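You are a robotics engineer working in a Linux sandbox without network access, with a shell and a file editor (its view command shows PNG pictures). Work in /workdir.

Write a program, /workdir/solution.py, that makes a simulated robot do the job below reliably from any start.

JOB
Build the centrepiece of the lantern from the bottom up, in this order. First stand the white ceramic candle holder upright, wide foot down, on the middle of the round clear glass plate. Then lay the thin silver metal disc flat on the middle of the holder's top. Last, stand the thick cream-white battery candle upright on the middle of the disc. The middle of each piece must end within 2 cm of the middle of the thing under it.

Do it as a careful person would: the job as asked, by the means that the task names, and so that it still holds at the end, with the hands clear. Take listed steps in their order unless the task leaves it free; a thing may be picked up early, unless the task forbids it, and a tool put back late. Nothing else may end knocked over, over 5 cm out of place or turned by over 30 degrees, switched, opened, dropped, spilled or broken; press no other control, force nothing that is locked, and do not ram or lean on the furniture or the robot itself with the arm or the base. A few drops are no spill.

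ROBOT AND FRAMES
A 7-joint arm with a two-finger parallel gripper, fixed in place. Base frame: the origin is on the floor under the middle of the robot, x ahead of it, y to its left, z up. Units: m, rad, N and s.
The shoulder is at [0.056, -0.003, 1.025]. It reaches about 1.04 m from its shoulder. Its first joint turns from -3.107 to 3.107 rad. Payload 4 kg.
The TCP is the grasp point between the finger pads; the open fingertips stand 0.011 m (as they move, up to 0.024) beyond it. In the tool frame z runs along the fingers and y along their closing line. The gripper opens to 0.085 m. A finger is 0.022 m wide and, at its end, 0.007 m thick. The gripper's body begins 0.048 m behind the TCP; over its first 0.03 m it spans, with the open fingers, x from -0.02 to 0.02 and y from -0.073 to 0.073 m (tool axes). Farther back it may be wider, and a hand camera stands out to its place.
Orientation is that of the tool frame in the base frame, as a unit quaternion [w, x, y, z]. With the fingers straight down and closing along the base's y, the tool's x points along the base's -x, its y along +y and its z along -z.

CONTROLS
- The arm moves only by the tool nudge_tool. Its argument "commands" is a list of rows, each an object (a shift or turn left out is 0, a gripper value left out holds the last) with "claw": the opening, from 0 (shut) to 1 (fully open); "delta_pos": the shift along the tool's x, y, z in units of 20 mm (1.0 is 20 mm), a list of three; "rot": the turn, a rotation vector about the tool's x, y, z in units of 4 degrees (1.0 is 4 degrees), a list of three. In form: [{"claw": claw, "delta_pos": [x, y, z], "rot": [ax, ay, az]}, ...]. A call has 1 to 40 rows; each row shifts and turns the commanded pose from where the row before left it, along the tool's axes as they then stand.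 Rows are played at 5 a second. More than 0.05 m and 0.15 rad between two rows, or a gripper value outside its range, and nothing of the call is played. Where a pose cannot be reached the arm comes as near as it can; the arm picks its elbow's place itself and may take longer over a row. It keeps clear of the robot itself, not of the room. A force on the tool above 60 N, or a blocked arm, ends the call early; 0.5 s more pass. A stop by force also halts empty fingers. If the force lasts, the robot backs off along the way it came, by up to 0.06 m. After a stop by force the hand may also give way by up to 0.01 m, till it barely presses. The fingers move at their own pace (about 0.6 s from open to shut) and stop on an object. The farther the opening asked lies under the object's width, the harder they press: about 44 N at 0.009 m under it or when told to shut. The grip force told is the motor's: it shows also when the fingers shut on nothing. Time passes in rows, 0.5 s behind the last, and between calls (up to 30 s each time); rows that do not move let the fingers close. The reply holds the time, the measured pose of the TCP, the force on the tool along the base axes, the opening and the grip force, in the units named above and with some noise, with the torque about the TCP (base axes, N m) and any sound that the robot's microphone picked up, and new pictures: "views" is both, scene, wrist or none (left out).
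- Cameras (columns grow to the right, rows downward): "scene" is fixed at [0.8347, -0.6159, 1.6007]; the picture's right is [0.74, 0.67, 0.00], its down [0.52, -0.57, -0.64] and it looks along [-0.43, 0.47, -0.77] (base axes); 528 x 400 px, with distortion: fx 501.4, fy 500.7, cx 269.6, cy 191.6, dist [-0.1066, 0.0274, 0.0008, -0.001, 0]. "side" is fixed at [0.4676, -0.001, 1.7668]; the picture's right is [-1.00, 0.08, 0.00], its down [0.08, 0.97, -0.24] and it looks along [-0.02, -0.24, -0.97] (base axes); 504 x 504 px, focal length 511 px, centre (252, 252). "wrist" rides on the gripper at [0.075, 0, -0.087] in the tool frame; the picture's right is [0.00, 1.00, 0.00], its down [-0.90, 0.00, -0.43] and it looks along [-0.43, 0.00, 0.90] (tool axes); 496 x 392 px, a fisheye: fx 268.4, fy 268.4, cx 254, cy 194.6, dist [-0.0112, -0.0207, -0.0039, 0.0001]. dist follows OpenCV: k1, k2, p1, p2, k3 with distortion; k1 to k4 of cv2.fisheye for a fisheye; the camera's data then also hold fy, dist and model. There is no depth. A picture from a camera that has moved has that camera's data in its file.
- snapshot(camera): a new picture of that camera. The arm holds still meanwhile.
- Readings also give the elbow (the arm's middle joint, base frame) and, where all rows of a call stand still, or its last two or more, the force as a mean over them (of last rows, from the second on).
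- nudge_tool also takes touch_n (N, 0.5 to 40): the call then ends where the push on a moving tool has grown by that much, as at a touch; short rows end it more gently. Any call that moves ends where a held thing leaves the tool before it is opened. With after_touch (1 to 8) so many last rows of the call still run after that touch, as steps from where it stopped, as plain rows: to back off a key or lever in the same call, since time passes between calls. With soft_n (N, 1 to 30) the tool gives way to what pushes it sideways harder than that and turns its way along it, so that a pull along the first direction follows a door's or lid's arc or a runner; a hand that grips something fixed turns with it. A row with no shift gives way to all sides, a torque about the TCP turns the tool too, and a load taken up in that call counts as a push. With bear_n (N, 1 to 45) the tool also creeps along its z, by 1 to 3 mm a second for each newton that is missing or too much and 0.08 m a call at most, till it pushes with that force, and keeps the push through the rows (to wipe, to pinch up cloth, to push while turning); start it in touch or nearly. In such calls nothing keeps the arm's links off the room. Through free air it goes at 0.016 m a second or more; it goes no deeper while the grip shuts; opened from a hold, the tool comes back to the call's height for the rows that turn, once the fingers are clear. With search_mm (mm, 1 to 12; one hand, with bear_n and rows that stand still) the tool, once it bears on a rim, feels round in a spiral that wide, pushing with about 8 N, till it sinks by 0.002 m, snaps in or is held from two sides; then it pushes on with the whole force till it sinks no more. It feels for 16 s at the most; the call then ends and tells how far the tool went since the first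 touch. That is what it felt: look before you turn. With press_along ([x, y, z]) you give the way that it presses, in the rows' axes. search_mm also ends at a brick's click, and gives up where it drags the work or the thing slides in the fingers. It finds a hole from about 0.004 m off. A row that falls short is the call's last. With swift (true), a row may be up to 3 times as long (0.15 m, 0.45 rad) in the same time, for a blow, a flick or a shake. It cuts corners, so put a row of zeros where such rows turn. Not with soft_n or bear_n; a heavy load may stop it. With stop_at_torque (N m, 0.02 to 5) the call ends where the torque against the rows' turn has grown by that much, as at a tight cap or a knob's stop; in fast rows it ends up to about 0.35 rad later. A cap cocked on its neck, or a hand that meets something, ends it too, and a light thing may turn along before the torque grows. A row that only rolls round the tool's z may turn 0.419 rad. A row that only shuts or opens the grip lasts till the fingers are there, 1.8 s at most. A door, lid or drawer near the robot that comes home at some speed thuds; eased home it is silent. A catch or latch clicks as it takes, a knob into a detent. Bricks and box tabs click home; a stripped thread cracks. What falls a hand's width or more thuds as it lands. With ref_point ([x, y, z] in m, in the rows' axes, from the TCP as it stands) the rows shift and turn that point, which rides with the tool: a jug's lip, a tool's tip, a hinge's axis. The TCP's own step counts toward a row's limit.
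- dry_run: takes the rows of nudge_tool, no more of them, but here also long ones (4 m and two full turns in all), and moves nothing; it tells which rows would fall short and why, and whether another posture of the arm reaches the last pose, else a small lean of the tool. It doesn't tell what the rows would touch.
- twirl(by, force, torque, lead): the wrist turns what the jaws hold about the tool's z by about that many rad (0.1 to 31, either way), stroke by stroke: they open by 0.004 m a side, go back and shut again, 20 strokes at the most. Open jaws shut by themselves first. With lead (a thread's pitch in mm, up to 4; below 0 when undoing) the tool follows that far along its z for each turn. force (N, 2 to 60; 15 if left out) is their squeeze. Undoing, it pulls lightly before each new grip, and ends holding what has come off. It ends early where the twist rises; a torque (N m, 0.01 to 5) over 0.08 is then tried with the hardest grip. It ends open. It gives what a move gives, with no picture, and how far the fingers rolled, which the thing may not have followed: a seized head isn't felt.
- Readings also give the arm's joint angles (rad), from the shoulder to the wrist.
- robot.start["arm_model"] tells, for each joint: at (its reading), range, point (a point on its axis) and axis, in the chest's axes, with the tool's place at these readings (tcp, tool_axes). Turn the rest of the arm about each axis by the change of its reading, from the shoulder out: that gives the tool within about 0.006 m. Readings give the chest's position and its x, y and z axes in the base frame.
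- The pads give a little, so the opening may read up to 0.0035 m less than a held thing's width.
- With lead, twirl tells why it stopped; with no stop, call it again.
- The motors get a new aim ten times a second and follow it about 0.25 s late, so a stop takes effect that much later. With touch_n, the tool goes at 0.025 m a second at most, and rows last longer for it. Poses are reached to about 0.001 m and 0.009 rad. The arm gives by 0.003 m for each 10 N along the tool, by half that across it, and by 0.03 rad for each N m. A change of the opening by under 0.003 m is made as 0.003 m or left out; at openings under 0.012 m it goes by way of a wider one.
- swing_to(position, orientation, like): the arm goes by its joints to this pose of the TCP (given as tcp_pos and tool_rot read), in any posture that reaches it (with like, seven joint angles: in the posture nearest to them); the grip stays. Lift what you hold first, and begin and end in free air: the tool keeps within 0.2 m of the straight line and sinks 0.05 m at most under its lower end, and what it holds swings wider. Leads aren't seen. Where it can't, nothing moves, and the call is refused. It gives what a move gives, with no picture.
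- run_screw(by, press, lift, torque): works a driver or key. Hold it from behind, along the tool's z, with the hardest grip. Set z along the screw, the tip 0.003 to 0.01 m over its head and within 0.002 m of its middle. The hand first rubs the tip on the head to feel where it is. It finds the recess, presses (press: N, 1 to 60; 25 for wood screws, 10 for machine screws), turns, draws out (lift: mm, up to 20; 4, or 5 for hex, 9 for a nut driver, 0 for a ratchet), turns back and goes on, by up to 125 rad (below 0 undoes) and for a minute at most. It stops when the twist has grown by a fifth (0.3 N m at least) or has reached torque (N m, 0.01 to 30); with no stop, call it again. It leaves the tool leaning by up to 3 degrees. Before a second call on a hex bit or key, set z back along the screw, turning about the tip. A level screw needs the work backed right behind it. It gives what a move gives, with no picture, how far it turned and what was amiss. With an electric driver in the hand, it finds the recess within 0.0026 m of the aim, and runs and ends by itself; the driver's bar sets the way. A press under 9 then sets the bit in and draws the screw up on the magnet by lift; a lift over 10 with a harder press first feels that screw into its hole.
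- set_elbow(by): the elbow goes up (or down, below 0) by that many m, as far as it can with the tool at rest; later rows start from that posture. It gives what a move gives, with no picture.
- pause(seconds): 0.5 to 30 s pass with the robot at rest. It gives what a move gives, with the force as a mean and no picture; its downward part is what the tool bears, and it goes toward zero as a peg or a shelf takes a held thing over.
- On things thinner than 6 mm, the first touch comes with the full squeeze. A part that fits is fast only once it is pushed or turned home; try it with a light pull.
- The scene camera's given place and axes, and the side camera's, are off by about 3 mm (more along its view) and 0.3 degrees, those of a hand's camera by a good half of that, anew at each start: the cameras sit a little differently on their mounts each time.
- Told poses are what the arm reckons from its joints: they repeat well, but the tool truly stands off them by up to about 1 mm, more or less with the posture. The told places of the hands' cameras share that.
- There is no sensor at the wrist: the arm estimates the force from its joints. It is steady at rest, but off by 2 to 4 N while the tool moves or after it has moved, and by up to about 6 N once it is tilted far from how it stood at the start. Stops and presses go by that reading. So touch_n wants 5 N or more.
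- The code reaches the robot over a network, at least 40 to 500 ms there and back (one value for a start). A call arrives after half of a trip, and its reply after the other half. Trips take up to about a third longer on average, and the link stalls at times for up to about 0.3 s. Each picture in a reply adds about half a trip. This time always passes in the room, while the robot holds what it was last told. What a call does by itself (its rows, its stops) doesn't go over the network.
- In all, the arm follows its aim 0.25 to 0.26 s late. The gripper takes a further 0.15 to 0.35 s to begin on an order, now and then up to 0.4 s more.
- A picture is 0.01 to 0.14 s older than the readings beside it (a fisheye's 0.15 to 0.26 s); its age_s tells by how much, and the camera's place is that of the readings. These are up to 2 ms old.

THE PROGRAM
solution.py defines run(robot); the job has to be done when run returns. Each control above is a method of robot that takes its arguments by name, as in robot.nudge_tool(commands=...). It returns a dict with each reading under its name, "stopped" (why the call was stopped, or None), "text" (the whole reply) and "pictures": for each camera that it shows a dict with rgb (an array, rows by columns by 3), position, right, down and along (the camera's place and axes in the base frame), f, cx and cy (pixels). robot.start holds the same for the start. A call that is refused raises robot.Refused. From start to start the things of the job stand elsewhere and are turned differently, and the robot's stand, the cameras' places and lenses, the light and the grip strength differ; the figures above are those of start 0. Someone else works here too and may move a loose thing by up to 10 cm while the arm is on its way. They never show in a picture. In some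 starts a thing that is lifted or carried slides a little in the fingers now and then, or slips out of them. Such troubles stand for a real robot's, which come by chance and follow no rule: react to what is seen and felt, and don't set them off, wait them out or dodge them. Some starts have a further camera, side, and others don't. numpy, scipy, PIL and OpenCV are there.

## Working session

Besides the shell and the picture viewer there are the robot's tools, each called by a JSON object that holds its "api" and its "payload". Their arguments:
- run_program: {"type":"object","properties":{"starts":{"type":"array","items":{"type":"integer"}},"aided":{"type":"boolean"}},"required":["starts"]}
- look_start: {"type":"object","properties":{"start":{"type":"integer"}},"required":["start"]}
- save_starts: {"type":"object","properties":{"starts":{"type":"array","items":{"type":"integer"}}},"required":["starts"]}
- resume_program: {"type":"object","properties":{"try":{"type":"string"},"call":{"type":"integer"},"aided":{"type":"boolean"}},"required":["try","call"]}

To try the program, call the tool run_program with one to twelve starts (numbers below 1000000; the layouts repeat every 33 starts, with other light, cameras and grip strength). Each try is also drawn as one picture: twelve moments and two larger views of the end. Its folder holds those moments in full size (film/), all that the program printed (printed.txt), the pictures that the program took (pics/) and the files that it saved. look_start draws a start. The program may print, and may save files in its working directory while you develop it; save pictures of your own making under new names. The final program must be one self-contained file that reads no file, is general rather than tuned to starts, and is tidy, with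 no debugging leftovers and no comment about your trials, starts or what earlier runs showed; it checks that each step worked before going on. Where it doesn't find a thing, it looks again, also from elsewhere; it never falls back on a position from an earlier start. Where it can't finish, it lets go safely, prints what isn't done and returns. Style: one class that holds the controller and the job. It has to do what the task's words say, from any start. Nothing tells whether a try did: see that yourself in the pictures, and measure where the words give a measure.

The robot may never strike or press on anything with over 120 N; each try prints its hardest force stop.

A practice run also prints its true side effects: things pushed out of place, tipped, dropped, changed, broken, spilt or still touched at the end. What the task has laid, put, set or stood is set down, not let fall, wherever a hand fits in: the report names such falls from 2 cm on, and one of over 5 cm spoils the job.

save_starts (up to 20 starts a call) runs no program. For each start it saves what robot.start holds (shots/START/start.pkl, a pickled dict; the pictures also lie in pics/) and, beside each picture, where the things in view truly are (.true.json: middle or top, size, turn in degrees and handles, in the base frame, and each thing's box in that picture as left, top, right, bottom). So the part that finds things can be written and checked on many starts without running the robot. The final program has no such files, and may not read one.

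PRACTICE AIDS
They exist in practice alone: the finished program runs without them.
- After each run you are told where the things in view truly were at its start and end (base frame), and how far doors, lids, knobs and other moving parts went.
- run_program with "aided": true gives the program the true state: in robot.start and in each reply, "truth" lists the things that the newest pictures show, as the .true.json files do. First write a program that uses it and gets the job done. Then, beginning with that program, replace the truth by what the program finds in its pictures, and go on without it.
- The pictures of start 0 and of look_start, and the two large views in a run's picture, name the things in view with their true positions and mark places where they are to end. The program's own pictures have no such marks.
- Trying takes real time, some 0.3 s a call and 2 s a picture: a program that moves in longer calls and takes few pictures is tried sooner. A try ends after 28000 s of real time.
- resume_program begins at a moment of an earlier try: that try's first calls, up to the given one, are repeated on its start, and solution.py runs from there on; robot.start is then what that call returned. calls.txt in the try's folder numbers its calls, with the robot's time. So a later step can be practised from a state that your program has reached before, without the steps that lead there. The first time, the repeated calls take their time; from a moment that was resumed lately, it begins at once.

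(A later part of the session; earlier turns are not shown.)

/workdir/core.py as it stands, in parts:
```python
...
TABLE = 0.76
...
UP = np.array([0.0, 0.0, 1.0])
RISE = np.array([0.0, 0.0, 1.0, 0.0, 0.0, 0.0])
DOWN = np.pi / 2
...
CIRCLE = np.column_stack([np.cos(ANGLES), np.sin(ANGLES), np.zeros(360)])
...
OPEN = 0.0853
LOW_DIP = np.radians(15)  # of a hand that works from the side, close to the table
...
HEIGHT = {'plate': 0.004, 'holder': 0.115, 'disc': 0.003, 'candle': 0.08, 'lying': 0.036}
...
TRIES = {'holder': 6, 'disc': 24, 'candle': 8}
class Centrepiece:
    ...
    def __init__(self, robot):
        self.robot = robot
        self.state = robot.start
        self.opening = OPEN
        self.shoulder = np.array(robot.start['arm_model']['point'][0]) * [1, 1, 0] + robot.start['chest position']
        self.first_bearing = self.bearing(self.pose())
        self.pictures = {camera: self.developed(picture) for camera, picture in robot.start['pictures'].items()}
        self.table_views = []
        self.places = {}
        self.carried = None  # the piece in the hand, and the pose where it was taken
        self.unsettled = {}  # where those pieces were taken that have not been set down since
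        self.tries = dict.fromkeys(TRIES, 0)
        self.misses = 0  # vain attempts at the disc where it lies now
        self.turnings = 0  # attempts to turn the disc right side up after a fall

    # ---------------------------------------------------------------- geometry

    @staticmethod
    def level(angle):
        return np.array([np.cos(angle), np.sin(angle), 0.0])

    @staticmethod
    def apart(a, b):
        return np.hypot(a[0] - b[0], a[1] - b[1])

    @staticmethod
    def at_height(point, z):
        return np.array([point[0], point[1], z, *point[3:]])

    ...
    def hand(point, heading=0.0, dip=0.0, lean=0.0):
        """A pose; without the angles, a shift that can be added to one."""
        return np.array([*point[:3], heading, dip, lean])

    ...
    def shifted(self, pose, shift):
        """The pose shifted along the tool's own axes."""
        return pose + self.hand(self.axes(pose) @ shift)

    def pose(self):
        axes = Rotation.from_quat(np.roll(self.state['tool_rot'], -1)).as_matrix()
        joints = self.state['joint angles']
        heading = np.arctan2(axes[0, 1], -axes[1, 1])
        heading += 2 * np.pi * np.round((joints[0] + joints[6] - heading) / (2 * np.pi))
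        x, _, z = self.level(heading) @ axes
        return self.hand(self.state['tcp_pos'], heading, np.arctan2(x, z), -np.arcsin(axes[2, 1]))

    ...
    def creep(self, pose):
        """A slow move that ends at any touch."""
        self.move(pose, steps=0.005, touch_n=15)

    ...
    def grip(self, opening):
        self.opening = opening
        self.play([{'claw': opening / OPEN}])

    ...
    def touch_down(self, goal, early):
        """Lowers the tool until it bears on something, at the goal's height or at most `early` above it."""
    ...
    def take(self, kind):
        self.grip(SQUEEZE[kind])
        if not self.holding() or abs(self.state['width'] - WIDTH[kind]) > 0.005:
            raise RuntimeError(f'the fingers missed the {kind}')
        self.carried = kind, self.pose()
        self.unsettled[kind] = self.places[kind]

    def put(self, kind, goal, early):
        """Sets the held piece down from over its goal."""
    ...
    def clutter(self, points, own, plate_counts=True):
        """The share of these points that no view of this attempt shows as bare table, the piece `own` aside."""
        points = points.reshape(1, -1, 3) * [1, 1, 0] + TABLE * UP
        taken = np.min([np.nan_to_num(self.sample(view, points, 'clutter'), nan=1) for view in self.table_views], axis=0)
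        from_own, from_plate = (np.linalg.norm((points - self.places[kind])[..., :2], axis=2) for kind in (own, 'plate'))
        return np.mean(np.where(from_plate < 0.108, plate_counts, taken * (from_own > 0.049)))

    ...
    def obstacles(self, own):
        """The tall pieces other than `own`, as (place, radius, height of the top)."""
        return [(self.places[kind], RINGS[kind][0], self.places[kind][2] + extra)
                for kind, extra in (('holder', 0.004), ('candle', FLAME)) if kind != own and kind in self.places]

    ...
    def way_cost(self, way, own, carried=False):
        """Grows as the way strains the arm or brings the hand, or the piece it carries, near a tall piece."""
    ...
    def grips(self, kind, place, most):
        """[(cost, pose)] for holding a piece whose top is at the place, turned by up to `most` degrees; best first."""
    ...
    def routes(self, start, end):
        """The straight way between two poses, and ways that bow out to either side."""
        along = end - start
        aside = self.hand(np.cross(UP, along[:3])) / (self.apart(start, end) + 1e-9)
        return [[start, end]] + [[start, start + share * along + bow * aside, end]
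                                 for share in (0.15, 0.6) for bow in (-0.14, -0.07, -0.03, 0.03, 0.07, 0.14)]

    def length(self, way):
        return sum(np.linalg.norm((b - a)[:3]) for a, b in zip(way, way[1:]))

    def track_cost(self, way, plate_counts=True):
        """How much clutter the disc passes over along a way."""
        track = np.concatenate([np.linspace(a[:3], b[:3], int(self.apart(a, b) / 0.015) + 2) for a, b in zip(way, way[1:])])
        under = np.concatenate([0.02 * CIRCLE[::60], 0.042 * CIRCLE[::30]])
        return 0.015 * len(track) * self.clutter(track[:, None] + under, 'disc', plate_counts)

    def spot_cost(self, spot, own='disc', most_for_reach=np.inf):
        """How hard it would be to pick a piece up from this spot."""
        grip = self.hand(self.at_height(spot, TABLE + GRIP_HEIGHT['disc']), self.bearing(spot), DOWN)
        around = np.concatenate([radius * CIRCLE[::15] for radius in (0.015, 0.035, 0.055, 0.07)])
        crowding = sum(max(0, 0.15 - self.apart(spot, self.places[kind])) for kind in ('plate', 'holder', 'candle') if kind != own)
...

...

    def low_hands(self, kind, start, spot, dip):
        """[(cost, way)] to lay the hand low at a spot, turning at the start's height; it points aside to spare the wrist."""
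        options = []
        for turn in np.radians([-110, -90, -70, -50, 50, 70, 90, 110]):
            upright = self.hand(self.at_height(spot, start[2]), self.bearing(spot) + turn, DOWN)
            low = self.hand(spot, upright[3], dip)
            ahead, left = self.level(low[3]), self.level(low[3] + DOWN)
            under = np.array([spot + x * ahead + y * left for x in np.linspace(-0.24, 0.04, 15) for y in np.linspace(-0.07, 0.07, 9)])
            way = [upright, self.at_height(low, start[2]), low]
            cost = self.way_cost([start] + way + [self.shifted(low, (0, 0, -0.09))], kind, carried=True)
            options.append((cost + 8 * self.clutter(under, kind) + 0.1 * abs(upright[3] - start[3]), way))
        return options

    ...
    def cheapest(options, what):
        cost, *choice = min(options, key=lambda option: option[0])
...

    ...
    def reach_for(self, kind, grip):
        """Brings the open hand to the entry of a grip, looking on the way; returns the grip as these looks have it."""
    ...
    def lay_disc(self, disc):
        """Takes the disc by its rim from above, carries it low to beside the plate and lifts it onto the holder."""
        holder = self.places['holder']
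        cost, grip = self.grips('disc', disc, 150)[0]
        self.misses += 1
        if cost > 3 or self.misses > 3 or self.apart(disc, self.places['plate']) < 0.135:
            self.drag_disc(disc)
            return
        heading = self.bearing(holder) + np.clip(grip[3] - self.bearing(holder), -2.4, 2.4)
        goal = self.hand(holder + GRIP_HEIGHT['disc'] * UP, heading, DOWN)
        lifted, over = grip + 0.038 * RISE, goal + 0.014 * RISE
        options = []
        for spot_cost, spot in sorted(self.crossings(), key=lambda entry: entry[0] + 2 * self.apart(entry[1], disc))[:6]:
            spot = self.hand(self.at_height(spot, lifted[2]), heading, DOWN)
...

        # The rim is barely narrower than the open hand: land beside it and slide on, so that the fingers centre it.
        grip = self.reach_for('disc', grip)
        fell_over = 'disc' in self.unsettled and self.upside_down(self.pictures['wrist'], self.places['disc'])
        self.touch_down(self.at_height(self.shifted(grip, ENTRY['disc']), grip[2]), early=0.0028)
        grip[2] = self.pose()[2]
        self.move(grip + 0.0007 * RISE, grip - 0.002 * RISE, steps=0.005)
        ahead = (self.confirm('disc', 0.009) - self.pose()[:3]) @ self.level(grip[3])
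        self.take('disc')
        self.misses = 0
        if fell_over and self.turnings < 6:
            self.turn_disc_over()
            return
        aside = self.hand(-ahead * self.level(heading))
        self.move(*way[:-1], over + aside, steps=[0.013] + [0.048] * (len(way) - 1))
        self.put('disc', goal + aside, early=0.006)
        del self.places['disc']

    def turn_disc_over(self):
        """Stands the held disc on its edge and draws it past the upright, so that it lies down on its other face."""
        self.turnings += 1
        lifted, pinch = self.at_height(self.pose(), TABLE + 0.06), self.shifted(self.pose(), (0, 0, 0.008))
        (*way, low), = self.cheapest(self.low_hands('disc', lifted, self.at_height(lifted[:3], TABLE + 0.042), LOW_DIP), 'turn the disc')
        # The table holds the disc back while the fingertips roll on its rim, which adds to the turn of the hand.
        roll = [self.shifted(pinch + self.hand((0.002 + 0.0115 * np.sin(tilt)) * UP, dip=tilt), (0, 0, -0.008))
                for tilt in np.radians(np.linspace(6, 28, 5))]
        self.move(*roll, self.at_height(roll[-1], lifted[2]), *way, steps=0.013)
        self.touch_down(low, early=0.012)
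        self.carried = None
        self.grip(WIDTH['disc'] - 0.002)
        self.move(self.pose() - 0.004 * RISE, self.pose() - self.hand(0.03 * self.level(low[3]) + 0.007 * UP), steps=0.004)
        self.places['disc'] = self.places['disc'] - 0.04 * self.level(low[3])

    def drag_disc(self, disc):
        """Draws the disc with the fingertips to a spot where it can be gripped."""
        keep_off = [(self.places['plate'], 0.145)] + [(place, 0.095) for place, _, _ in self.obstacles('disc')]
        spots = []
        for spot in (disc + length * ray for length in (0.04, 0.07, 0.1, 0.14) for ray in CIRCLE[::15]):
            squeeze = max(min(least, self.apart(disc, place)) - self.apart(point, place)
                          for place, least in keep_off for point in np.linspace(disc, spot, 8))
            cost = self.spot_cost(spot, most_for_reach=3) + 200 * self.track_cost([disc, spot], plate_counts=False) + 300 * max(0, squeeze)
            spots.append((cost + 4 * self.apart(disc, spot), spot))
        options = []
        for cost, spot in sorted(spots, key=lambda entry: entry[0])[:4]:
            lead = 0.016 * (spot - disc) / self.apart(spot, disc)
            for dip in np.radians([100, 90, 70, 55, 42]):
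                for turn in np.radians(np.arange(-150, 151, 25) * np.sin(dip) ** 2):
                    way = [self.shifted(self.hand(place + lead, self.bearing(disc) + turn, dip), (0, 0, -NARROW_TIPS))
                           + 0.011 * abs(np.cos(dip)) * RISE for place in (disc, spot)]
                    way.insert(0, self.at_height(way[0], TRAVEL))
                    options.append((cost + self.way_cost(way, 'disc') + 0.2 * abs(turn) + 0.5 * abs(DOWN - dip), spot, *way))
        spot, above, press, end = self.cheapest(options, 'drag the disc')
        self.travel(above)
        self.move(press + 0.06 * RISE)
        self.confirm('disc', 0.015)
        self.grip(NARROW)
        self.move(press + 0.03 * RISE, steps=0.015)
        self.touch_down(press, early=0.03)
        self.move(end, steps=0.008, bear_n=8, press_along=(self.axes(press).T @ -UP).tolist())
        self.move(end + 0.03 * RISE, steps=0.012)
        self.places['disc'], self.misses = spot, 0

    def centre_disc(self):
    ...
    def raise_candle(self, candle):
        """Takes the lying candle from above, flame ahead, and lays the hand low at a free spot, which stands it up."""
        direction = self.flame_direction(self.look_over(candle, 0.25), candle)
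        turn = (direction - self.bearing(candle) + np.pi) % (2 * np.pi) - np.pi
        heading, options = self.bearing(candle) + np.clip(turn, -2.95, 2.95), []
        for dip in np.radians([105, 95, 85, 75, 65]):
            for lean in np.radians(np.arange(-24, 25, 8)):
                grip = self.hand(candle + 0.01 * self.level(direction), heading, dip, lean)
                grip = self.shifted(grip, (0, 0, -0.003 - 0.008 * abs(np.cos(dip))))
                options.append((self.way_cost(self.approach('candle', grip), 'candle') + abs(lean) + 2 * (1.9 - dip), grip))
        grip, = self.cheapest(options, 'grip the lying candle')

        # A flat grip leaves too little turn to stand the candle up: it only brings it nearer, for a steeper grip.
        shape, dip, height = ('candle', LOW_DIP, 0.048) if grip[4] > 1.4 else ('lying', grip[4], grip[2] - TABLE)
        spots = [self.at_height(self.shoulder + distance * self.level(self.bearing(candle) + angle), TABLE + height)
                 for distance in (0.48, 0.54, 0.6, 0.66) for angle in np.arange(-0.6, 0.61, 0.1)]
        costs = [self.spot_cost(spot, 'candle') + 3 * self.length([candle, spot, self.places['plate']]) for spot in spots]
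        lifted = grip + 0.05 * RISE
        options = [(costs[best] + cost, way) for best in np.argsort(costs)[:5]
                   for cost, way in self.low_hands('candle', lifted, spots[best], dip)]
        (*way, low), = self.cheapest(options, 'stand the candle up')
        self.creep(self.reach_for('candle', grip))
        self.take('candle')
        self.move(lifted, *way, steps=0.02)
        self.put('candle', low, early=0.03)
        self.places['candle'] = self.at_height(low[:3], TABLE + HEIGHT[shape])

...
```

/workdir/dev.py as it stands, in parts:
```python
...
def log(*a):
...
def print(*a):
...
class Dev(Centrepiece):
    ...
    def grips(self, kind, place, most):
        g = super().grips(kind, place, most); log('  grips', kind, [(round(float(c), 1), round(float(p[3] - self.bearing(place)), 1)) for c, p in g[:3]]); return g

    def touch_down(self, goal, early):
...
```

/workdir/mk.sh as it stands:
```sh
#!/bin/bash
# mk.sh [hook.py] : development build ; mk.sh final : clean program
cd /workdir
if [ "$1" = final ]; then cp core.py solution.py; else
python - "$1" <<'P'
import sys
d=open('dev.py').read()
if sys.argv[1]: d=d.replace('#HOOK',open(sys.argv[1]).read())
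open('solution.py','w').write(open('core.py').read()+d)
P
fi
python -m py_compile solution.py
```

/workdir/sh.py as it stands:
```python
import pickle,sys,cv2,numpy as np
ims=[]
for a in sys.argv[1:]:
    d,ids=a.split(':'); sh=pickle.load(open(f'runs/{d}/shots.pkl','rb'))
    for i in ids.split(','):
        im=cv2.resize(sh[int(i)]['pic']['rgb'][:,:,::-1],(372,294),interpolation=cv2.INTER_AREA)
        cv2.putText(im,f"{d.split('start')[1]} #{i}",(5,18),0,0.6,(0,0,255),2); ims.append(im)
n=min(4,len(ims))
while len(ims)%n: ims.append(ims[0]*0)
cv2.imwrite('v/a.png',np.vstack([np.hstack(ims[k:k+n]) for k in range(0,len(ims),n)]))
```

View /workdir/v/a.png

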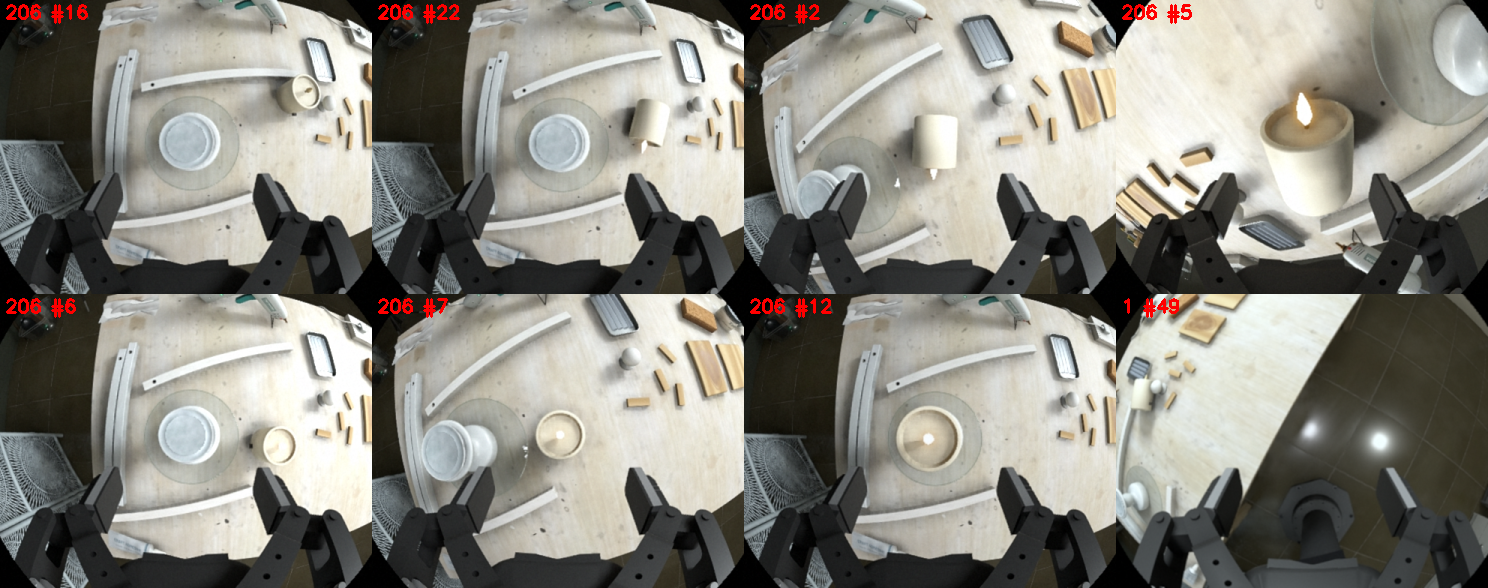

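```bash
cd /workdir && cat > h_drop.py <<'P'
TRIES['disc'] = 40
class Exp(Dev):
    drops = [0.055, 0.085, 0.07, 0.1]
    def move(self, *way, **o):
        if self.carried and self.carried[0] == 'disc' and len(way) > 2 and way[-1][2] > .88 and self.drops:
            d = self.drops.pop(0); h = self.places['holder']
            out = (way[-2] - way[-1]) * [1, 1, 0, 0, 0, 0]; out /= np.linalg.norm(out)
            super().move(*way[:-1], way[-1] + d * out, **o)
            self.grip(OPEN); print(f'DROP {d}'); self.turnings = 0
            raise RuntimeError('dropped')
        return super().move(*way, **o)
    def stand_candle(self, c):
        raise LookupError('end of test')
JOB = Exp
P
./mk.sh h_drop.py
```

```text
(no output)
```

{"api": "run_program", "payload": {"starts": [22,201,204,210], "aided": true}}

```text
start 22: the program ran to its end; ended at 396 s after 240 calls; force stops 0; side effects: none; picture: runs/029_start22/film.png
truly, at the start (base frame, m): candle holder middle [0.01, -0.68, 0.818], turned -106.0 degrees; round glass plate top [0.475, -0.517, 0.764], turned -45.0 degrees; metal disc middle [0.144, -0.505, 0.762], turned 77.0 degrees; battery candle middle [0.287, -0.659, 0.811], turned 153.0 degrees; metal disc top [0.144, -0.505, 0.763], turned 77.0 degrees; adhesive tube cap middle [0.342, -0.275, 0.779], turned -54.0 degrees; wooden slat middle [0.403, -0.375, 0.773], turned 56.0 degrees; battery candle button middle [0.322, -0.677, 0.778], slid to -0.0 (shut 0.0, open 0.003)
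truly, at the end (base frame, m): candle holder middle [0.476, -0.519, 0.822], turned -73.0 degrees; round glass plate top [0.475, -0.517, 0.764], turned -45.0 degrees; metal disc middle [0.474, -0.519, 0.882], turned -56.0 degrees; battery candle middle [0.287, -0.659, 0.811], turned 153.0 degrees; metal disc top [0.474, -0.519, 0.883], turned -56.0 degrees; battery candle button middle [0.322, -0.677, 0.778], slid to -0.0 (shut 0.0, open 0.003); small wooden block middle [0.248, -0.749, 0.765], turned 35.0 degrees; wooden finial middle [0.304, -0.813, 0.785], turned -45.0 degrees; small wooden block middle [0.222, -0.822, 0.765], turned -37.0 degrees; small wooden block middle [0.17, -0.82, 0.765], turned -57.0 degrees; round glass plate middle [0.475, -0.517, 0.762], turned -45.0 degrees; wooden slat middle [0.521, -0.669, 0.773], turned 51.0 degrees; small wooden block middle [0.234, -0.891, 0.765], turned -15.0 degrees; wooden slat middle [0.383, -0.372, 0.773], turned 46.0 degrees; spare glue stick middle [0.395, -0.899, 0.77], turned 48.0 degrees; spare glue stick middle [0.387, -0.908, 0.77], turned 49.0 degrees
truly, parts that move: battery candle button slides from 0 (shut) to 3 (open) mm: -0 at the start, -0 to -0 on the way, -0 at the end; loaded glue stick slides from 0 (shut) to 134 (open) mm: 0 at the start, 0 to 0 on the way, 0 at the end
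DROP 0.055
Trouble with the disc: dropped
drag
turn over
DROP 0.085
Trouble with the disc: dropped
drag
DROP 0.07
Trouble with the disc: dropped
drag
turn over
DROP 0.1
Trouble with the disc: dropped
drag
Giving up: end of test
left ['candle'] t 396

start 201: the program ran to its end; ended at 539 s after 252 calls; force stops 0; side effects: metal disc tipped; metal disc was dropped, not set down; picture: runs/029_start201/film.png
truly, at the start (base frame, m): candle holder middle [0.426, -0.302, 0.818], turned 87.0 degrees; round glass plate top [0.601, -0.08, 0.764], turned 0.0 degrees; metal disc middle [0.338, -0.486, 0.762], turned 94.0 degrees; battery candle middle [0.575, -0.311, 0.811], turned -3.0 degrees; metal disc top [0.338, -0.486, 0.763], turned 94.0 degrees
truly, at the end (base frame, m): candle holder middle [0.605, -0.079, 0.822], turned 118.0 degrees; round glass plate top [0.601, -0.08, 0.764], turned 0.0 degrees; metal disc middle [0.605, -0.077, 0.882], turned -61.0 degrees; battery candle middle [0.575, -0.311, 0.811], turned -3.0 degrees; metal disc top [0.605, -0.077, 0.88], turned -61.0 degrees; small wooden block middle [0.605, -0.405, 0.765], turned 80.0 degrees; wooden finial middle [0.69, -0.41, 0.785], turned 0.0 degrees; small wooden block middle [0.638, -0.475, 0.765], turned 8.0 degrees; small wooden block middle [0.6, -0.51, 0.765], turned -12.0 degrees; round glass plate middle [0.601, -0.08, 0.762], turned 0.0 degrees; wooden slat middle [0.741, -0.155, 0.773], turned 96.0 degrees; small wooden block middle [0.695, -0.515, 0.765], turned 30.0 degrees; wooden slat middle [0.45, -0.031, 0.773], turned 101.0 degrees; spare glue stick middle [0.815, -0.406, 0.77], turned 93.0 degrees; spare glue stick middle [0.816, -0.419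, 0.77], turned 94.0 degrees; spare glue stick middle [0.816, -0.432, 0.77], turned 94.0 degrees
truly, parts that move: loaded glue stick slides from 0 (shut) to 134 (open) mm: 0 at the start, 0 to 0 on the way, 0 at the end; battery candle button slides from 0 (shut) to 3 (open) mm: -0 at the start, -0 to -0 on the way, -0 at the end; glue gun trigger turns from 0 (shut) to 20 (open) degrees: -0 at the start, -0 to -0 on the way, -0 at the end; glue gun stand turns from 0 (shut) to 120 (open) degrees: -0 at the start, -0 to -0 on the way, -0 at the end
DROP 0.055
Trouble with the disc: dropped
turn over
Trouble with the disc: there is no clear way to turn the disc
DROP 0.085
Trouble with the disc: dropped
drag
drag
DROP 0.07
Trouble with the disc: dropped
turn over
Trouble with the disc: there is no clear way to turn the disc
DROP 0.1
Trouble with the disc: dropped
drag
drag
turn over
Trouble with the disc: there is no clear way to turn the disc
Giving up: end of test
left ['candle'] t 539

start 204: the program ran to its end; ended at 429 s after 227 calls; force stops 0; side effects: metal disc was dropped, not set down; picture: runs/029_start204/film.png
truly, at the start (base frame, m): candle holder middle [0.183, -0.36, 0.818], turned 137.0 degrees; round glass plate top [0.439, -0.482, 0.764], turned -45.0 degrees; metal disc middle [-0.003, -0.556, 0.762], turned -117.0 degrees; battery candle middle [0.309, -0.677, 0.811], turned -113.0 degrees; metal disc top [-0.003, -0.556, 0.763], turned -117.0 degrees; wooden slat middle [0.367, -0.34, 0.773], turned 56.0 degrees; adhesive tube cap middle [0.307, -0.24, 0.779], turned -54.0 degrees; round glass plate middle [0.439, -0.482, 0.762], turned -45.0 degrees; craft adhesive tube middle [0.357, -0.203, 0.771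], turned -54.0 degrees; wooden slat middle [0.565, -0.403, 0.773], turned -50.0 degrees; wooden slat middle [0.572, -0.378, 0.773], turned -50.0 degrees; battery candle button middle [0.325, -0.641, 0.778], slid to -0.0 (shut 0.0, open 0.003); wooden slat middle [0.486, -0.633, 0.773], turned 51.0 degrees
truly, at the end (base frame, m): candle holder middle [0.441, -0.483, 0.822], turned 136.0 degrees; round glass plate top [0.439, -0.482, 0.764], turned -45.0 degrees; metal disc middle [0.444, -0.48, 0.882], turned -29.0 degrees; battery candle middle [0.309, -0.677, 0.811], turned -113.0 degrees; metal disc top [0.444, -0.48, 0.883], turned -29.0 degrees; wooden finial middle [0.269, -0.778, 0.785], turned -45.0 degrees; small wooden block middle [0.212, -0.714, 0.765], turned 35.0 degrees; small wooden block middle [0.186, -0.787, 0.765], turned -37.0 degrees; wooden slat middle [0.486, -0.633, 0.773], turned 51.0 degrees; small wooden block middle [0.135, -0.785, 0.765], turned -57.0 degrees; spare glue stick middle [0.36, -0.863, 0.77], turned 48.0 degrees; round glass plate middle [0.439, -0.482, 0.762], turned -45.0 degrees; spare glue stick middle [0.352, -0.873, 0.77], turned 49.0 degrees; small wooden block middle [0.198, -0.856, 0.765], turned -15.0 degrees; spare glue stick middle [0.342, -0.883, 0.77], turned 49.0 degrees; glue stick tray middle [0.347, -0.877, 0.768], turned -41.0 degrees
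truly, parts that move: battery candle button slides from 0 (shut) to 3 (open) mm: -0 at the start, -0 to -0 on the way, -0 at the end; loaded glue stick slides from 0 (shut) to 134 (open) mm: 0 at the start, 0 to 0 on the way, 0 at the end; glue gun trigger turns from 0 (shut) to 20 (open) degrees: -0 at the start, -0 to -0 on the way, -0 at the end
DROP 0.055
Trouble with the disc: dropped
turn over
DROP 0.085
Trouble with the disc: dropped
drag
DROP 0.07
Trouble with the disc: dropped
drag
turn over
DROP 0.1
Trouble with the disc: dropped
drag
Giving up: end of test
left ['candle'] t 429

start 210: the program ran to its end; ended at 1333 s after 691 calls; force stops 0; side effects: metal disc was dropped, not set down; picture: runs/029_start210/film.png
truly, at the start (base frame, m): candle holder middle [0.424, -0.292, 0.818], turned -98.0 degrees; round glass plate top [0.651, -0.03, 0.764], turned 0.0 degrees; metal disc middle [0.458, -0.487, 0.762], turned -137.0 degrees; battery candle middle [0.631, -0.254, 0.811], turned 5.0 degrees; metal disc top [0.458, -0.487, 0.763], turned -137.0 degrees
truly, at the end (base frame, m): candle holder middle [0.654, -0.024, 0.822], turned -83.0 degrees; round glass plate top [0.651, -0.03, 0.764], turned 0.0 degrees; metal disc middle [0.717, -0.158, 0.762], turned -135.0 degrees; battery candle middle [0.631, -0.254, 0.811], turned 5.0 degrees; metal disc top [0.717, -0.158, 0.763], turned -135.0 degrees; round glass plate middle [0.651, -0.03, 0.762], turned 0.0 degrees; wooden slat middle [0.5, 0.019, 0.773], turned 101.0 degrees; wooden slat middle [0.685, 0.115, 0.773], turned -5.0 degrees; wooden slat middle [0.671, 0.137, 0.773], turned -5.0 degrees; wooden slat middle [0.791, -0.105, 0.773], turned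 96.0 degrees; adhesive tube cap middle [0.387, 0.047, 0.779], turned -9.0 degrees; craft adhesive tube middle [0.396, 0.109, 0.771], turned -9.0 degrees; loaded glue stick middle [0.983, -0.13, 0.918], slid to 0.0 (shut 0.0, open 0.134); small wooden block middle [0.655, -0.355, 0.765], turned 80.0 degrees; hot glue gun middle [0.971, -0.169, 0.792], turned 74.0 degrees
truly, parts that move: loaded glue stick slides from 0 (shut) to 134 (open) mm: 0 at the start, 0 to 0 on the way, 0 at the end; glue gun trigger turns from 0 (shut) to 20 (open) degrees: -0 at the start, -0 to -0 on the way, -0 at the end; battery candle button slides from 0 (shut) to 3 (open) mm: -0 at the start, -0 to -0 on the way, -0 at the end; glue gun stand turns from 0 (shut) to 120 (open) degrees: -0 at the start, -0 to -0 on the way, -0 at the end
DROP 0.055
Trouble with the disc: dropped
drag
drag
drag
drag
drag
drag
drag
drag
drag
drag
drag
drag
drag
drag
drag
drag
drag
drag
drag
drag
drag
drag
drag
drag
Trouble with the disc: there is no clear way to drag the disc
drag
drag
drag
drag
drag
drag
drag
turn over
Trouble with the disc: there is no clear way to turn the disc
DROP 0.085
Trouble with the disc: dropped
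drag
turn over
Trouble with the disc: there is no clear way to turn the disc
DROP 0.07
Trouble with the disc: dropped
drag
drag
drag
left ['disc', 'candle'] t 1333
```

```bash
cd /workdir && python ins.py $(ls runs | grep ^029) | sed 's/| C[^>]*//'
```

```text
== 029_start201

#0 H -175 -222 z58 t0 | D -263 -406 z2 t0 
#6 H +4 +0 z62 t0 | D -263 -406 z2 t0 > DROP 0.055 > disc: dropped 
#12 H +4 +1 z62 t0 | D +58 -150 z2 t180 > turn over > disc: there is no clear way to turn the disc 
#22 H +4 +1 z62 t0 | D +57 -149 z2 t180 > DROP 0.085 > disc: dropped 
#28 H +4 +1 z62 t0 | D +43 -109 z4 t4 > drag 
#33 H +4 +1 z62 t0 | D +78 -128 z2 t0 > drag 
#37 H +4 +1 z62 t0 | D +69 -165 z2 t0 > DROP 0.07 > disc: dropped 
#43 H +4 +1 z62 t0 | D +47 -144 z2 t180 > turn over > disc: there is no clear way to turn the disc 
#50 H +4 +1 z62 t0 | D +46 -144 z2 t180 > DROP 0.1 > disc: dropped 
#56 H +4 +1 z62 t0 | D +35 -92 z6 t180 > drag 
#61 H +4 +1 z62 t0 | D +86 -140 z2 t180 > drag 
#65 H +4 +1 z62 t0 | D +78 -177 z2 t180 > turn over > disc: there is no clear way to turn the disc 
#71 H +4 +1 z62 t0 | D +78 -175 z2 t180 
#77 H +4 +1 z62 t0 | D +4 +3 z122 t180 > Giving up: end of test > left ['candle'] t 539 
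== 029_start204

#0 H -256 +122 z58 t0 | D -442 -74 z2 t0 
#6 H +2 -1 z62 t0 | D -442 -74 z2 t0 > DROP 0.055 > disc: dropped 
#12 H +2 -1 z62 t0 | D -170 -80 z2 t180 > turn over 
#22 H +2 -1 z62 t0 | D -212 -67 z2 t0 > DROP 0.085 > disc: dropped 
#28 H +2 -1 z62 t0 | D -77 -46 z6 t0 > drag 
#33 H +2 -1 z62 t0 | D -203 -80 z2 t0 > DROP 0.07 > disc: dropped 
#39 H +2 -1 z62 t0 | D -104 -42 z5 t176 > drag 
#44 H +2 -1 z62 t0 | D -237 -77 z2 t180 > turn over 
#50 H +2 -1 z62 t0 | D -276 -89 z2 t0 > DROP 0.1 > disc: dropped 
#56 H +2 -1 z62 t0 | D -86 -49 z6 t5 > drag 
#61 H +2 -1 z62 t0 | D -220 -84 z2 t0 
#67 H +2 -1 z62 t0 | D +5 +2 z122 t0 > Giving up: end of test > left ['candle'] t 429 
== 029_start210

#0 H -227 -262 z58 t0 | D -193 -457 z2 t0 
#6 H +4 +3 z62 t0 | D -193 -457 z2 t0 > DROP 0.055 > disc: dropped 
#12 H +4 +3 z62 t0 | D +53 -126 z4 t177 > drag 
#20 H +4 +3 z62 t0 | D +86 -145 z2 t180 > drag 
#24 H +4 +3 z62 t0 | D +52 -147 z2 t180 > drag 
#28 H +4 +3 z62 t0 | D +91 -148 z2 t180 > drag 
#32 H +4 +3 z62 t0 | D +58 -149 z2 t180 > drag 
#36 H +4 +3 z62 t0 | D +93 -130 z2 t180 > drag 
#40 H +4 +3 z62 t0 | D +62 -149 z2 t180 > drag 
#44 H +4 +3 z62 t0 | D +90 -124 z2 t180 > drag 
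#48 H +4 +3 z62 t0 | D +57 -145 z2 t180 > drag 
#52 H +4 +3 z62 t0 | D +90 -164 z2 t180 > drag 
#56 H +3 +6 z62 t0 | D +81 -132 z2 t180 > drag 
#60 H +3 +6 z62 t0 | D +49 -150 z2 t180 > drag 
#64 H +3 +6 z62 t0 | D +87 -151 z2 t180 > drag 
#68 H +3 +6 z62 t0 | D +51 -143 z2 t180 > drag 
#72 H +3 +6 z62 t0 | D +87 -153 z2 t180 > drag 
#76 H +3 +6 z62 t0 | D +50 -145 z2 t180 > drag 
#80 H +3 +6 z62 t0 | D +87 -155 z2 t180 > drag 
#84 H +3 +6 z62 t0 | D +50 -146 z2 t180 > drag 
#88 H +3 +6 z62 t0 | D +89 -146 z2 t180 > drag 
#92 H +3 +6 z62 t0 | D +54 -146 z2 t180 > drag 
#96 H +3 +6 z62 t0 | D +89 -165 z2 t180 > drag 
#100 H +3 +6 z62 t0 | D +71 -137 z2 t180 > drag 
#104 H +3 +6 z62 t0 | D +92 -171 z2 t180 > drag 
#108 H +3 +6 z62 t0 | D +76 -142 z2 t180 > drag > disc: there is no clear way to drag the disc 
#111 H +3 +6 z62 t0 | D +76 -142 z2 t180 > drag 
#115 H +3 +6 z62 t0 | D +86 -180 z2 t180 > drag 
#119 H +3 +6 z62 t0 | D +86 -145 z2 t180 > drag 
#123 H +3 +6 z62 t0 | D +52 -147 z2 t180 > drag 
#127 H +3 +6 z62 t0 | D +91 -147 z2 t180 > drag 
#131 H +3 +6 z62 t0 | D +55 -139 z2 t180 > drag 
#135 H +3 +6 z62 t0 | D +90 -158 z2 t180 > drag 
#139 H +3 +6 z62 t0 | D +58 -138 z2 t180 > turn over > disc: there is no clear way to turn the disc 
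#145 H +3 +6 z62 t0 | D +58 -137 z2 t180 > DROP 0.085 > disc: dropped 
#151 H +3 +6 z62 t0 | D +19 -50 z26 t151 > drag 
#163 H +3 +6 z62 t0 | D +65 -130 z2 t180 > turn over > disc: there is no clear way to turn the disc 
#169 H +3 +6 z62 t0 | D +64 -130 z2 t180 > DROP 0.07 > disc: dropped 
#175 H +3 +6 z62 t0 | D +45 -101 z5 t4 > drag 
#180 H +3 +6 z62 t0 | D +74 -127 z2 t0 > drag 
#184 H +3 +6 z62 t0 | D +86 -165 z2 t0 > drag 
#188 H +3 +6 z62 t0 | D +66 -128 z2 t0 > left ['disc', 'candle'] t 1333 
== 029_start22

#0 H -465 -163 z58 t0 | D -331 +12 z2 t0 
#6 H +1 -2 z62 t0 | D -331 +12 z2 t0 > DROP 0.055 > disc: dropped 
#12 H +1 -2 z62 t0 | D -134 -73 z2 t180 > drag 
#20 H +1 -2 z62 t0 | D -242 -9 z2 t180 > turn over 
#26 H +1 -2 z62 t0 | D -270 -18 z2 t0 > DROP 0.085 > disc: dropped 
#32 H +1 -2 z62 t0 | D -85 -22 z6 t0 > drag 
#37 H +1 -2 z62 t0 | D -153 -21 z2 t0 > DROP 0.07 > disc: dropped 
#43 H +1 -2 z62 t0 | D -113 -20 z5 t176 > drag 
#48 H +1 -2 z62 t0 | D -149 -10 z2 t180 > turn over 
#54 H +1 -2 z62 t0 | D -174 -28 z2 t0 > DROP 0.1 > disc: dropped 
#60 H +1 -2 z62 t0 | D -101 -10 z5 t5 > drag 
#65 H +1 -2 z62 t0 | D -165 -28 z2 t0 
#71 H +1 -2 z62 t0 | D -1 -2 z122 t0 > Giving up: end of test > left ['candle'] t 396 
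```

```bash
cd /workdir && grep "grips disc" runs/029_start210/log.txt | awk '{print $3,$4}' | tr -d '\n'; echo; grep "grips disc" runs/029_start201/log.txt | awk '{print $3,$4}' | tr -d '\n'; echo; python sh.py 029_start210:26,30,34 029_start22:12,20,26,32,37,43,48,54,71
```

```text
[(0.1, 0.0),[(3.0, -0.9),[(103.5, -0.3),[(7.3, 0.7),[(102.3, 0.7),[(5.1, 0.9),[(104.7, 0.2),[(6.1, 0.7),[(105.2, 0.0),[(4.8, -1.0),[(101.5, 0.3),[(104.4, -0.5),[(103.4, -1.2),[(101.4, 0.7),[(3.7, -1.0),[(101.6, 0.7),[(4.8, -1.2),[(101.8, 0.7),[(4.0, -1.2),[(103.3, 0.0),[(4.9, -1.0),[(101.5, 0.3),[(4.6, -0.3),[(101.6, 0.3),[(102.6, -0.5),[(103.5, -0.5),[(102.1, 0.3),[(103.4, -0.3),[(4.5, -1.2),[(102.2, 0.7),[(3.8, -1.0),[(101.4, 0.5),[(2.2, -0.9),[(2.6, -1.0),[(112.7, 0.9),[(1.9, -0.9),[(2.1, -0.9),[(8.2, 1.2),[(4.1, -0.3),[(101.7, 0.3),
[(0.6, -1.9),[(2.3, 1.4),[(1.9, -1.0),[(6.7, 1.4),[(5.5, -0.5),[(1.9, 0.9),[(1.8, 1.6),[(2.0, 1.6),[(107.1, 2.1),[(3.1, 0.0),[(1.3, 0.5),[(1.6, 0.5),
```

View /workdir/v/a.png

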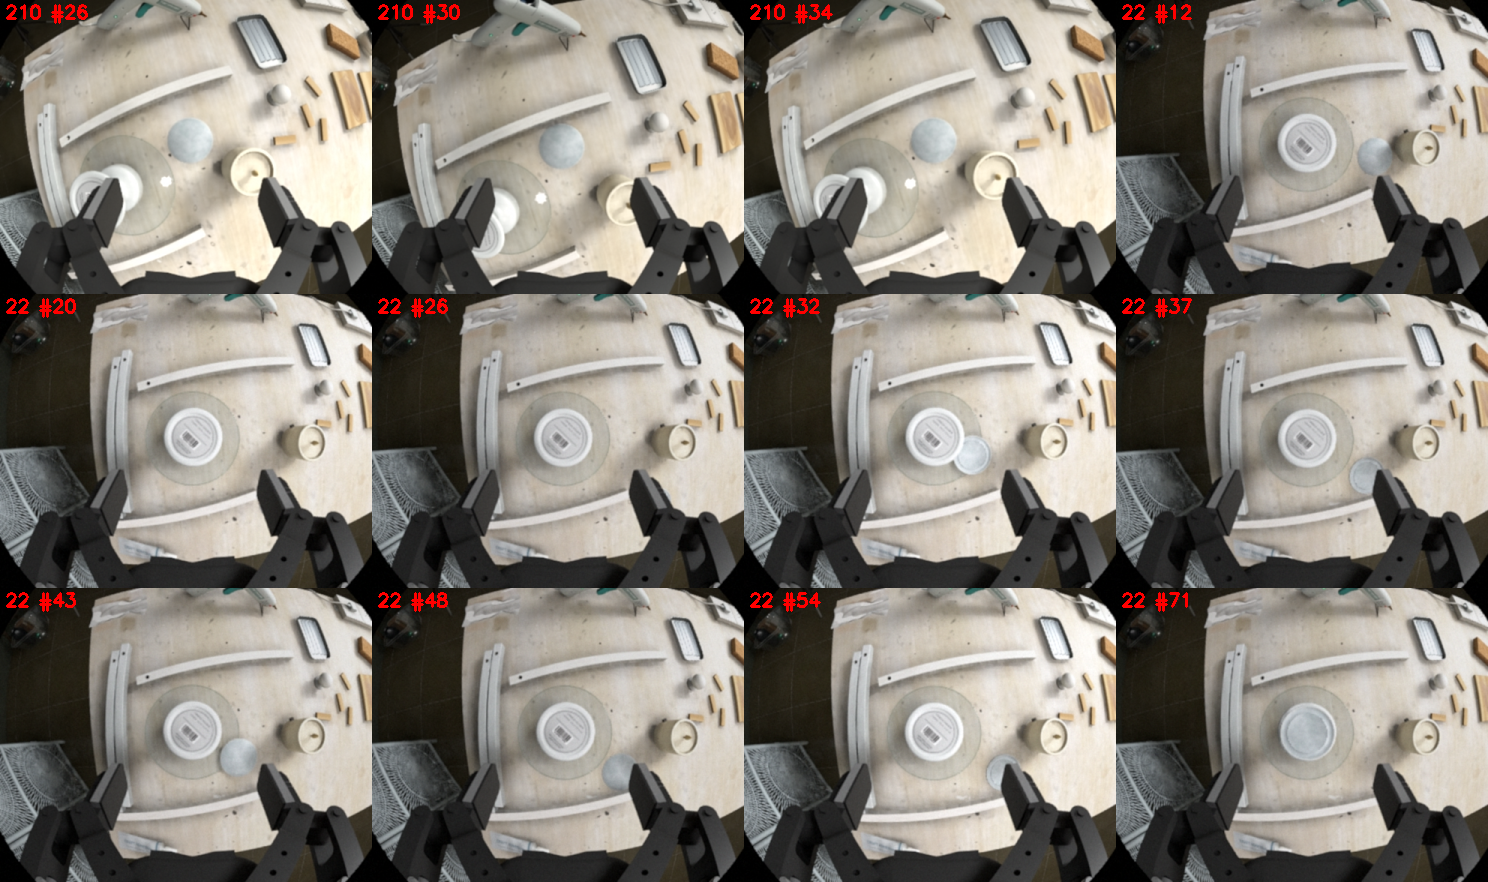

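```bash
cd /workdir && python - <<'P'
s=open('core.py').read()
def rep(a,b,n=1):
    global s
    assert s.count(a)>=1,(a)
    if n: assert s.count(a)==n,(a,s.count(a))
    s=s.replace(a,b)
a=s.index("    def low_hands(self"); b=s.index("    @staticmethod\n    def cheapest")
s=s[:a]+'''    def way_to_low_hand(self, kind, start, height, dip):
        """A way for a lifted piece to a free spot, ending with the hand upright over it, and the hand laid low there."""
        spots = [self.at_height(self.shoulder + distance * self.level(self.bearing(start) + angle), start[2])
                 for distance in (0.48, 0.54, 0.6, 0.66) for angle in np.arange(-0.7, 0.71, 0.1)]
        costs = [self.spot_cost(spot, kind) + 3 * self.length([start[:3], spot, self.places['plate']]) for spot in spots]
        options = []
        for best in np.argsort(costs)[:6]:
            spot, bearing = spots[best], self.bearing(spots[best])
            arrival = self.hand(spot, start[3] + bearing - self.bearing(start), DOWN)
            high = [start, self.at_height(start, TABLE + 0.15), self.at_height(arrival, TABLE + 0.15), arrival]
            cost, way = min(((self.way_cost(way, kind, carried=True) + 3 * self.length(way) + 15 * self.track_cost(way, kind), way)
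                             for way in self.routes(start, arrival) + [high]), key=lambda option: option[0])
            for heading in bearing + np.radians([-110, -90, -70, -50, 50, 70, 90, 110]):  # aside, to spare the wrist
                upright, low = self.hand(spot, heading, DOWN), self.hand(self.at_height(spot, TABLE + height), heading, dip)
                under = [spot + x * self.level(heading) + y * self.level(heading + DOWN)
                         for x in np.linspace(-0.24, 0.04, 15) for y in np.linspace(-0.07, 0.07, 9)]
                more = self.way_cost([arrival, upright, low, self.shifted(low, (0, 0, -0.09))], kind, carried=True)
                more += 8 * self.clutter(np.array(under), kind) + 0.2 * abs(heading - arrival[3])
                options.append((costs[best] + cost + more, way + [upright], low))
        return self.cheapest(options, f'turn the {kind}')

'''+s[b:]
rep('''    def track_cost(self, way, plate_counts=True):
        """How much clutter the disc passes over along a way."""''','''    def track_cost(self, way, own='disc', plate_counts=True):
        """How much clutter a piece passes over along a way."""''')
rep("self.clutter(track[:, None] + under, 'disc', plate_counts)","self.clutter(track[:, None] + under, own, plate_counts)")
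a=s.index("        self.turnings += 1\n"); b=s.index("        self.touch_down(low, early=0.012)")
s=s[:a]+'''        self.turnings += 1
        taken = self.pose()
        way, low = self.way_to_low_hand('disc', taken + 0.038 * RISE, 0.042, LOW_DIP)
        self.move(*way, steps=[0.013] + [0.04] * (len(way) - 1))
        self.places['disc'] = self.at_height(low[:3], TABLE + HEIGHT['disc'])
        self.touch_down(self.at_height(way[-1], taken[2]), early=0.012)

        # The table holds the disc back while the fingertips roll on its rim, which adds to the turn of the hand.
        pinch = self.shifted(self.pose(), (0, 0, 0.008))
        roll = [self.shifted(pinch + self.hand((0.002 + 0.0115 * np.sin(tilt)) * UP, dip=tilt), (0, 0, -0.008))
                for tilt in np.radians(np.linspace(6, 28, 5))]
        self.move(*roll, self.at_height(roll[-1], TABLE + 0.06), self.at_height(low, TABLE + 0.06), low, steps=0.013)
'''+s[b:]
a=s.index("        spots = [self.at_height(self.shoulder + distance * self.level(self.bearing(candle)"); b=s.index("        self.put('candle', low, early=0.03)")
s=s[:a]+'''        way, low = self.way_to_low_hand('candle', grip + 0.05 * RISE, height, dip)
        self.creep(self.reach_for('candle', grip))
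        self.take('candle')
        self.move(*way, self.at_height(low, way[-1][2]), low + 0.015 * RISE, steps=0.02)
'''+s[b:]
rep('''        if cost > 3 or self.misses > 3 or''','''        if cost > 3 + self.drags or self.misses > 3 or''')
rep('''        self.take('disc')
        self.misses = 0
''','''        self.take('disc')
        self.misses = self.drags = 0
''')
rep('''        self.turnings = 0  #''','''        self.drags = 0  # since the disc was last held
        self.turnings = 0  #''')
a=s.index("        keep_off = ["); b=s.index("            for dip in np.radians([100, 90")
s=s[:a]+'''        keep_off = [(self.places['plate'], 0.145)] + [(place, 0.095) for place, _, _ in self.obstacles('disc')]
        spots = []
        for spot in (disc + length * ray for length in (0.025, 0.045, 0.07, 0.1, 0.14) for ray in CIRCLE[::15]):
            squeeze = max(min(least, self.apart(disc, place)) - self.apart(point, place)
                          for place, least in keep_off for point in np.linspace(disc, spot, 8))
            cost = self.spot_cost(spot, most_for_reach=3) + 200 * self.track_cost([disc, spot], plate_counts=False)
            spots.append((cost + 300 * max(0, squeeze) + 4 * self.apart(disc, spot), spot))
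        spots = [(cost + min(6, self.grips('disc', spot, 150)[0][0]), spot)
                 for cost, spot in sorted(spots, key=lambda entry: entry[0])[:24]]
        options = []
        for cost, spot in sorted(spots, key=lambda entry: entry[0])[:4]:
            lead = (0.016, 0.0, 0.016, -0.012)[self.drags % 4] * (spot - disc) / self.apart(spot, disc)
'''+s[b:]
rep('''        self.places['disc'], self.misses = spot, 0
''','''        self.places['disc'], self.misses, self.drags = spot, 0, self.drags + 1
''')
open('core.py','w').write(s)
d=open('dev.py').read()
d=d.replace("g = super().grips(kind, place, most); log(","g = super().grips(kind, place, most)\n        if traceback.extract_stack()[-2].name in ('lay_disc', 'stand_candle', 'stand_holder'): log(").replace("for c, p in g[:3]]); return g","for c, p in g[:3]])\n        return g")
open('dev.py','w').write(d)
P
grep -n "def grips" -A4 dev.py; ./mk.sh h_drop.py
```

```text
70:    def grips(self, kind, place, most):
71-        g = super().grips(kind, place, most)
72-        if traceback.extract_stack()[-2].name in ('lay_disc', 'stand_candle', 'stand_holder'): log('  grips', kind, [(round(float(c), 1), round(float(p[3] - self.bearing(place)), 1)) for c, p in g[:3]])
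73-        return g
74-
```

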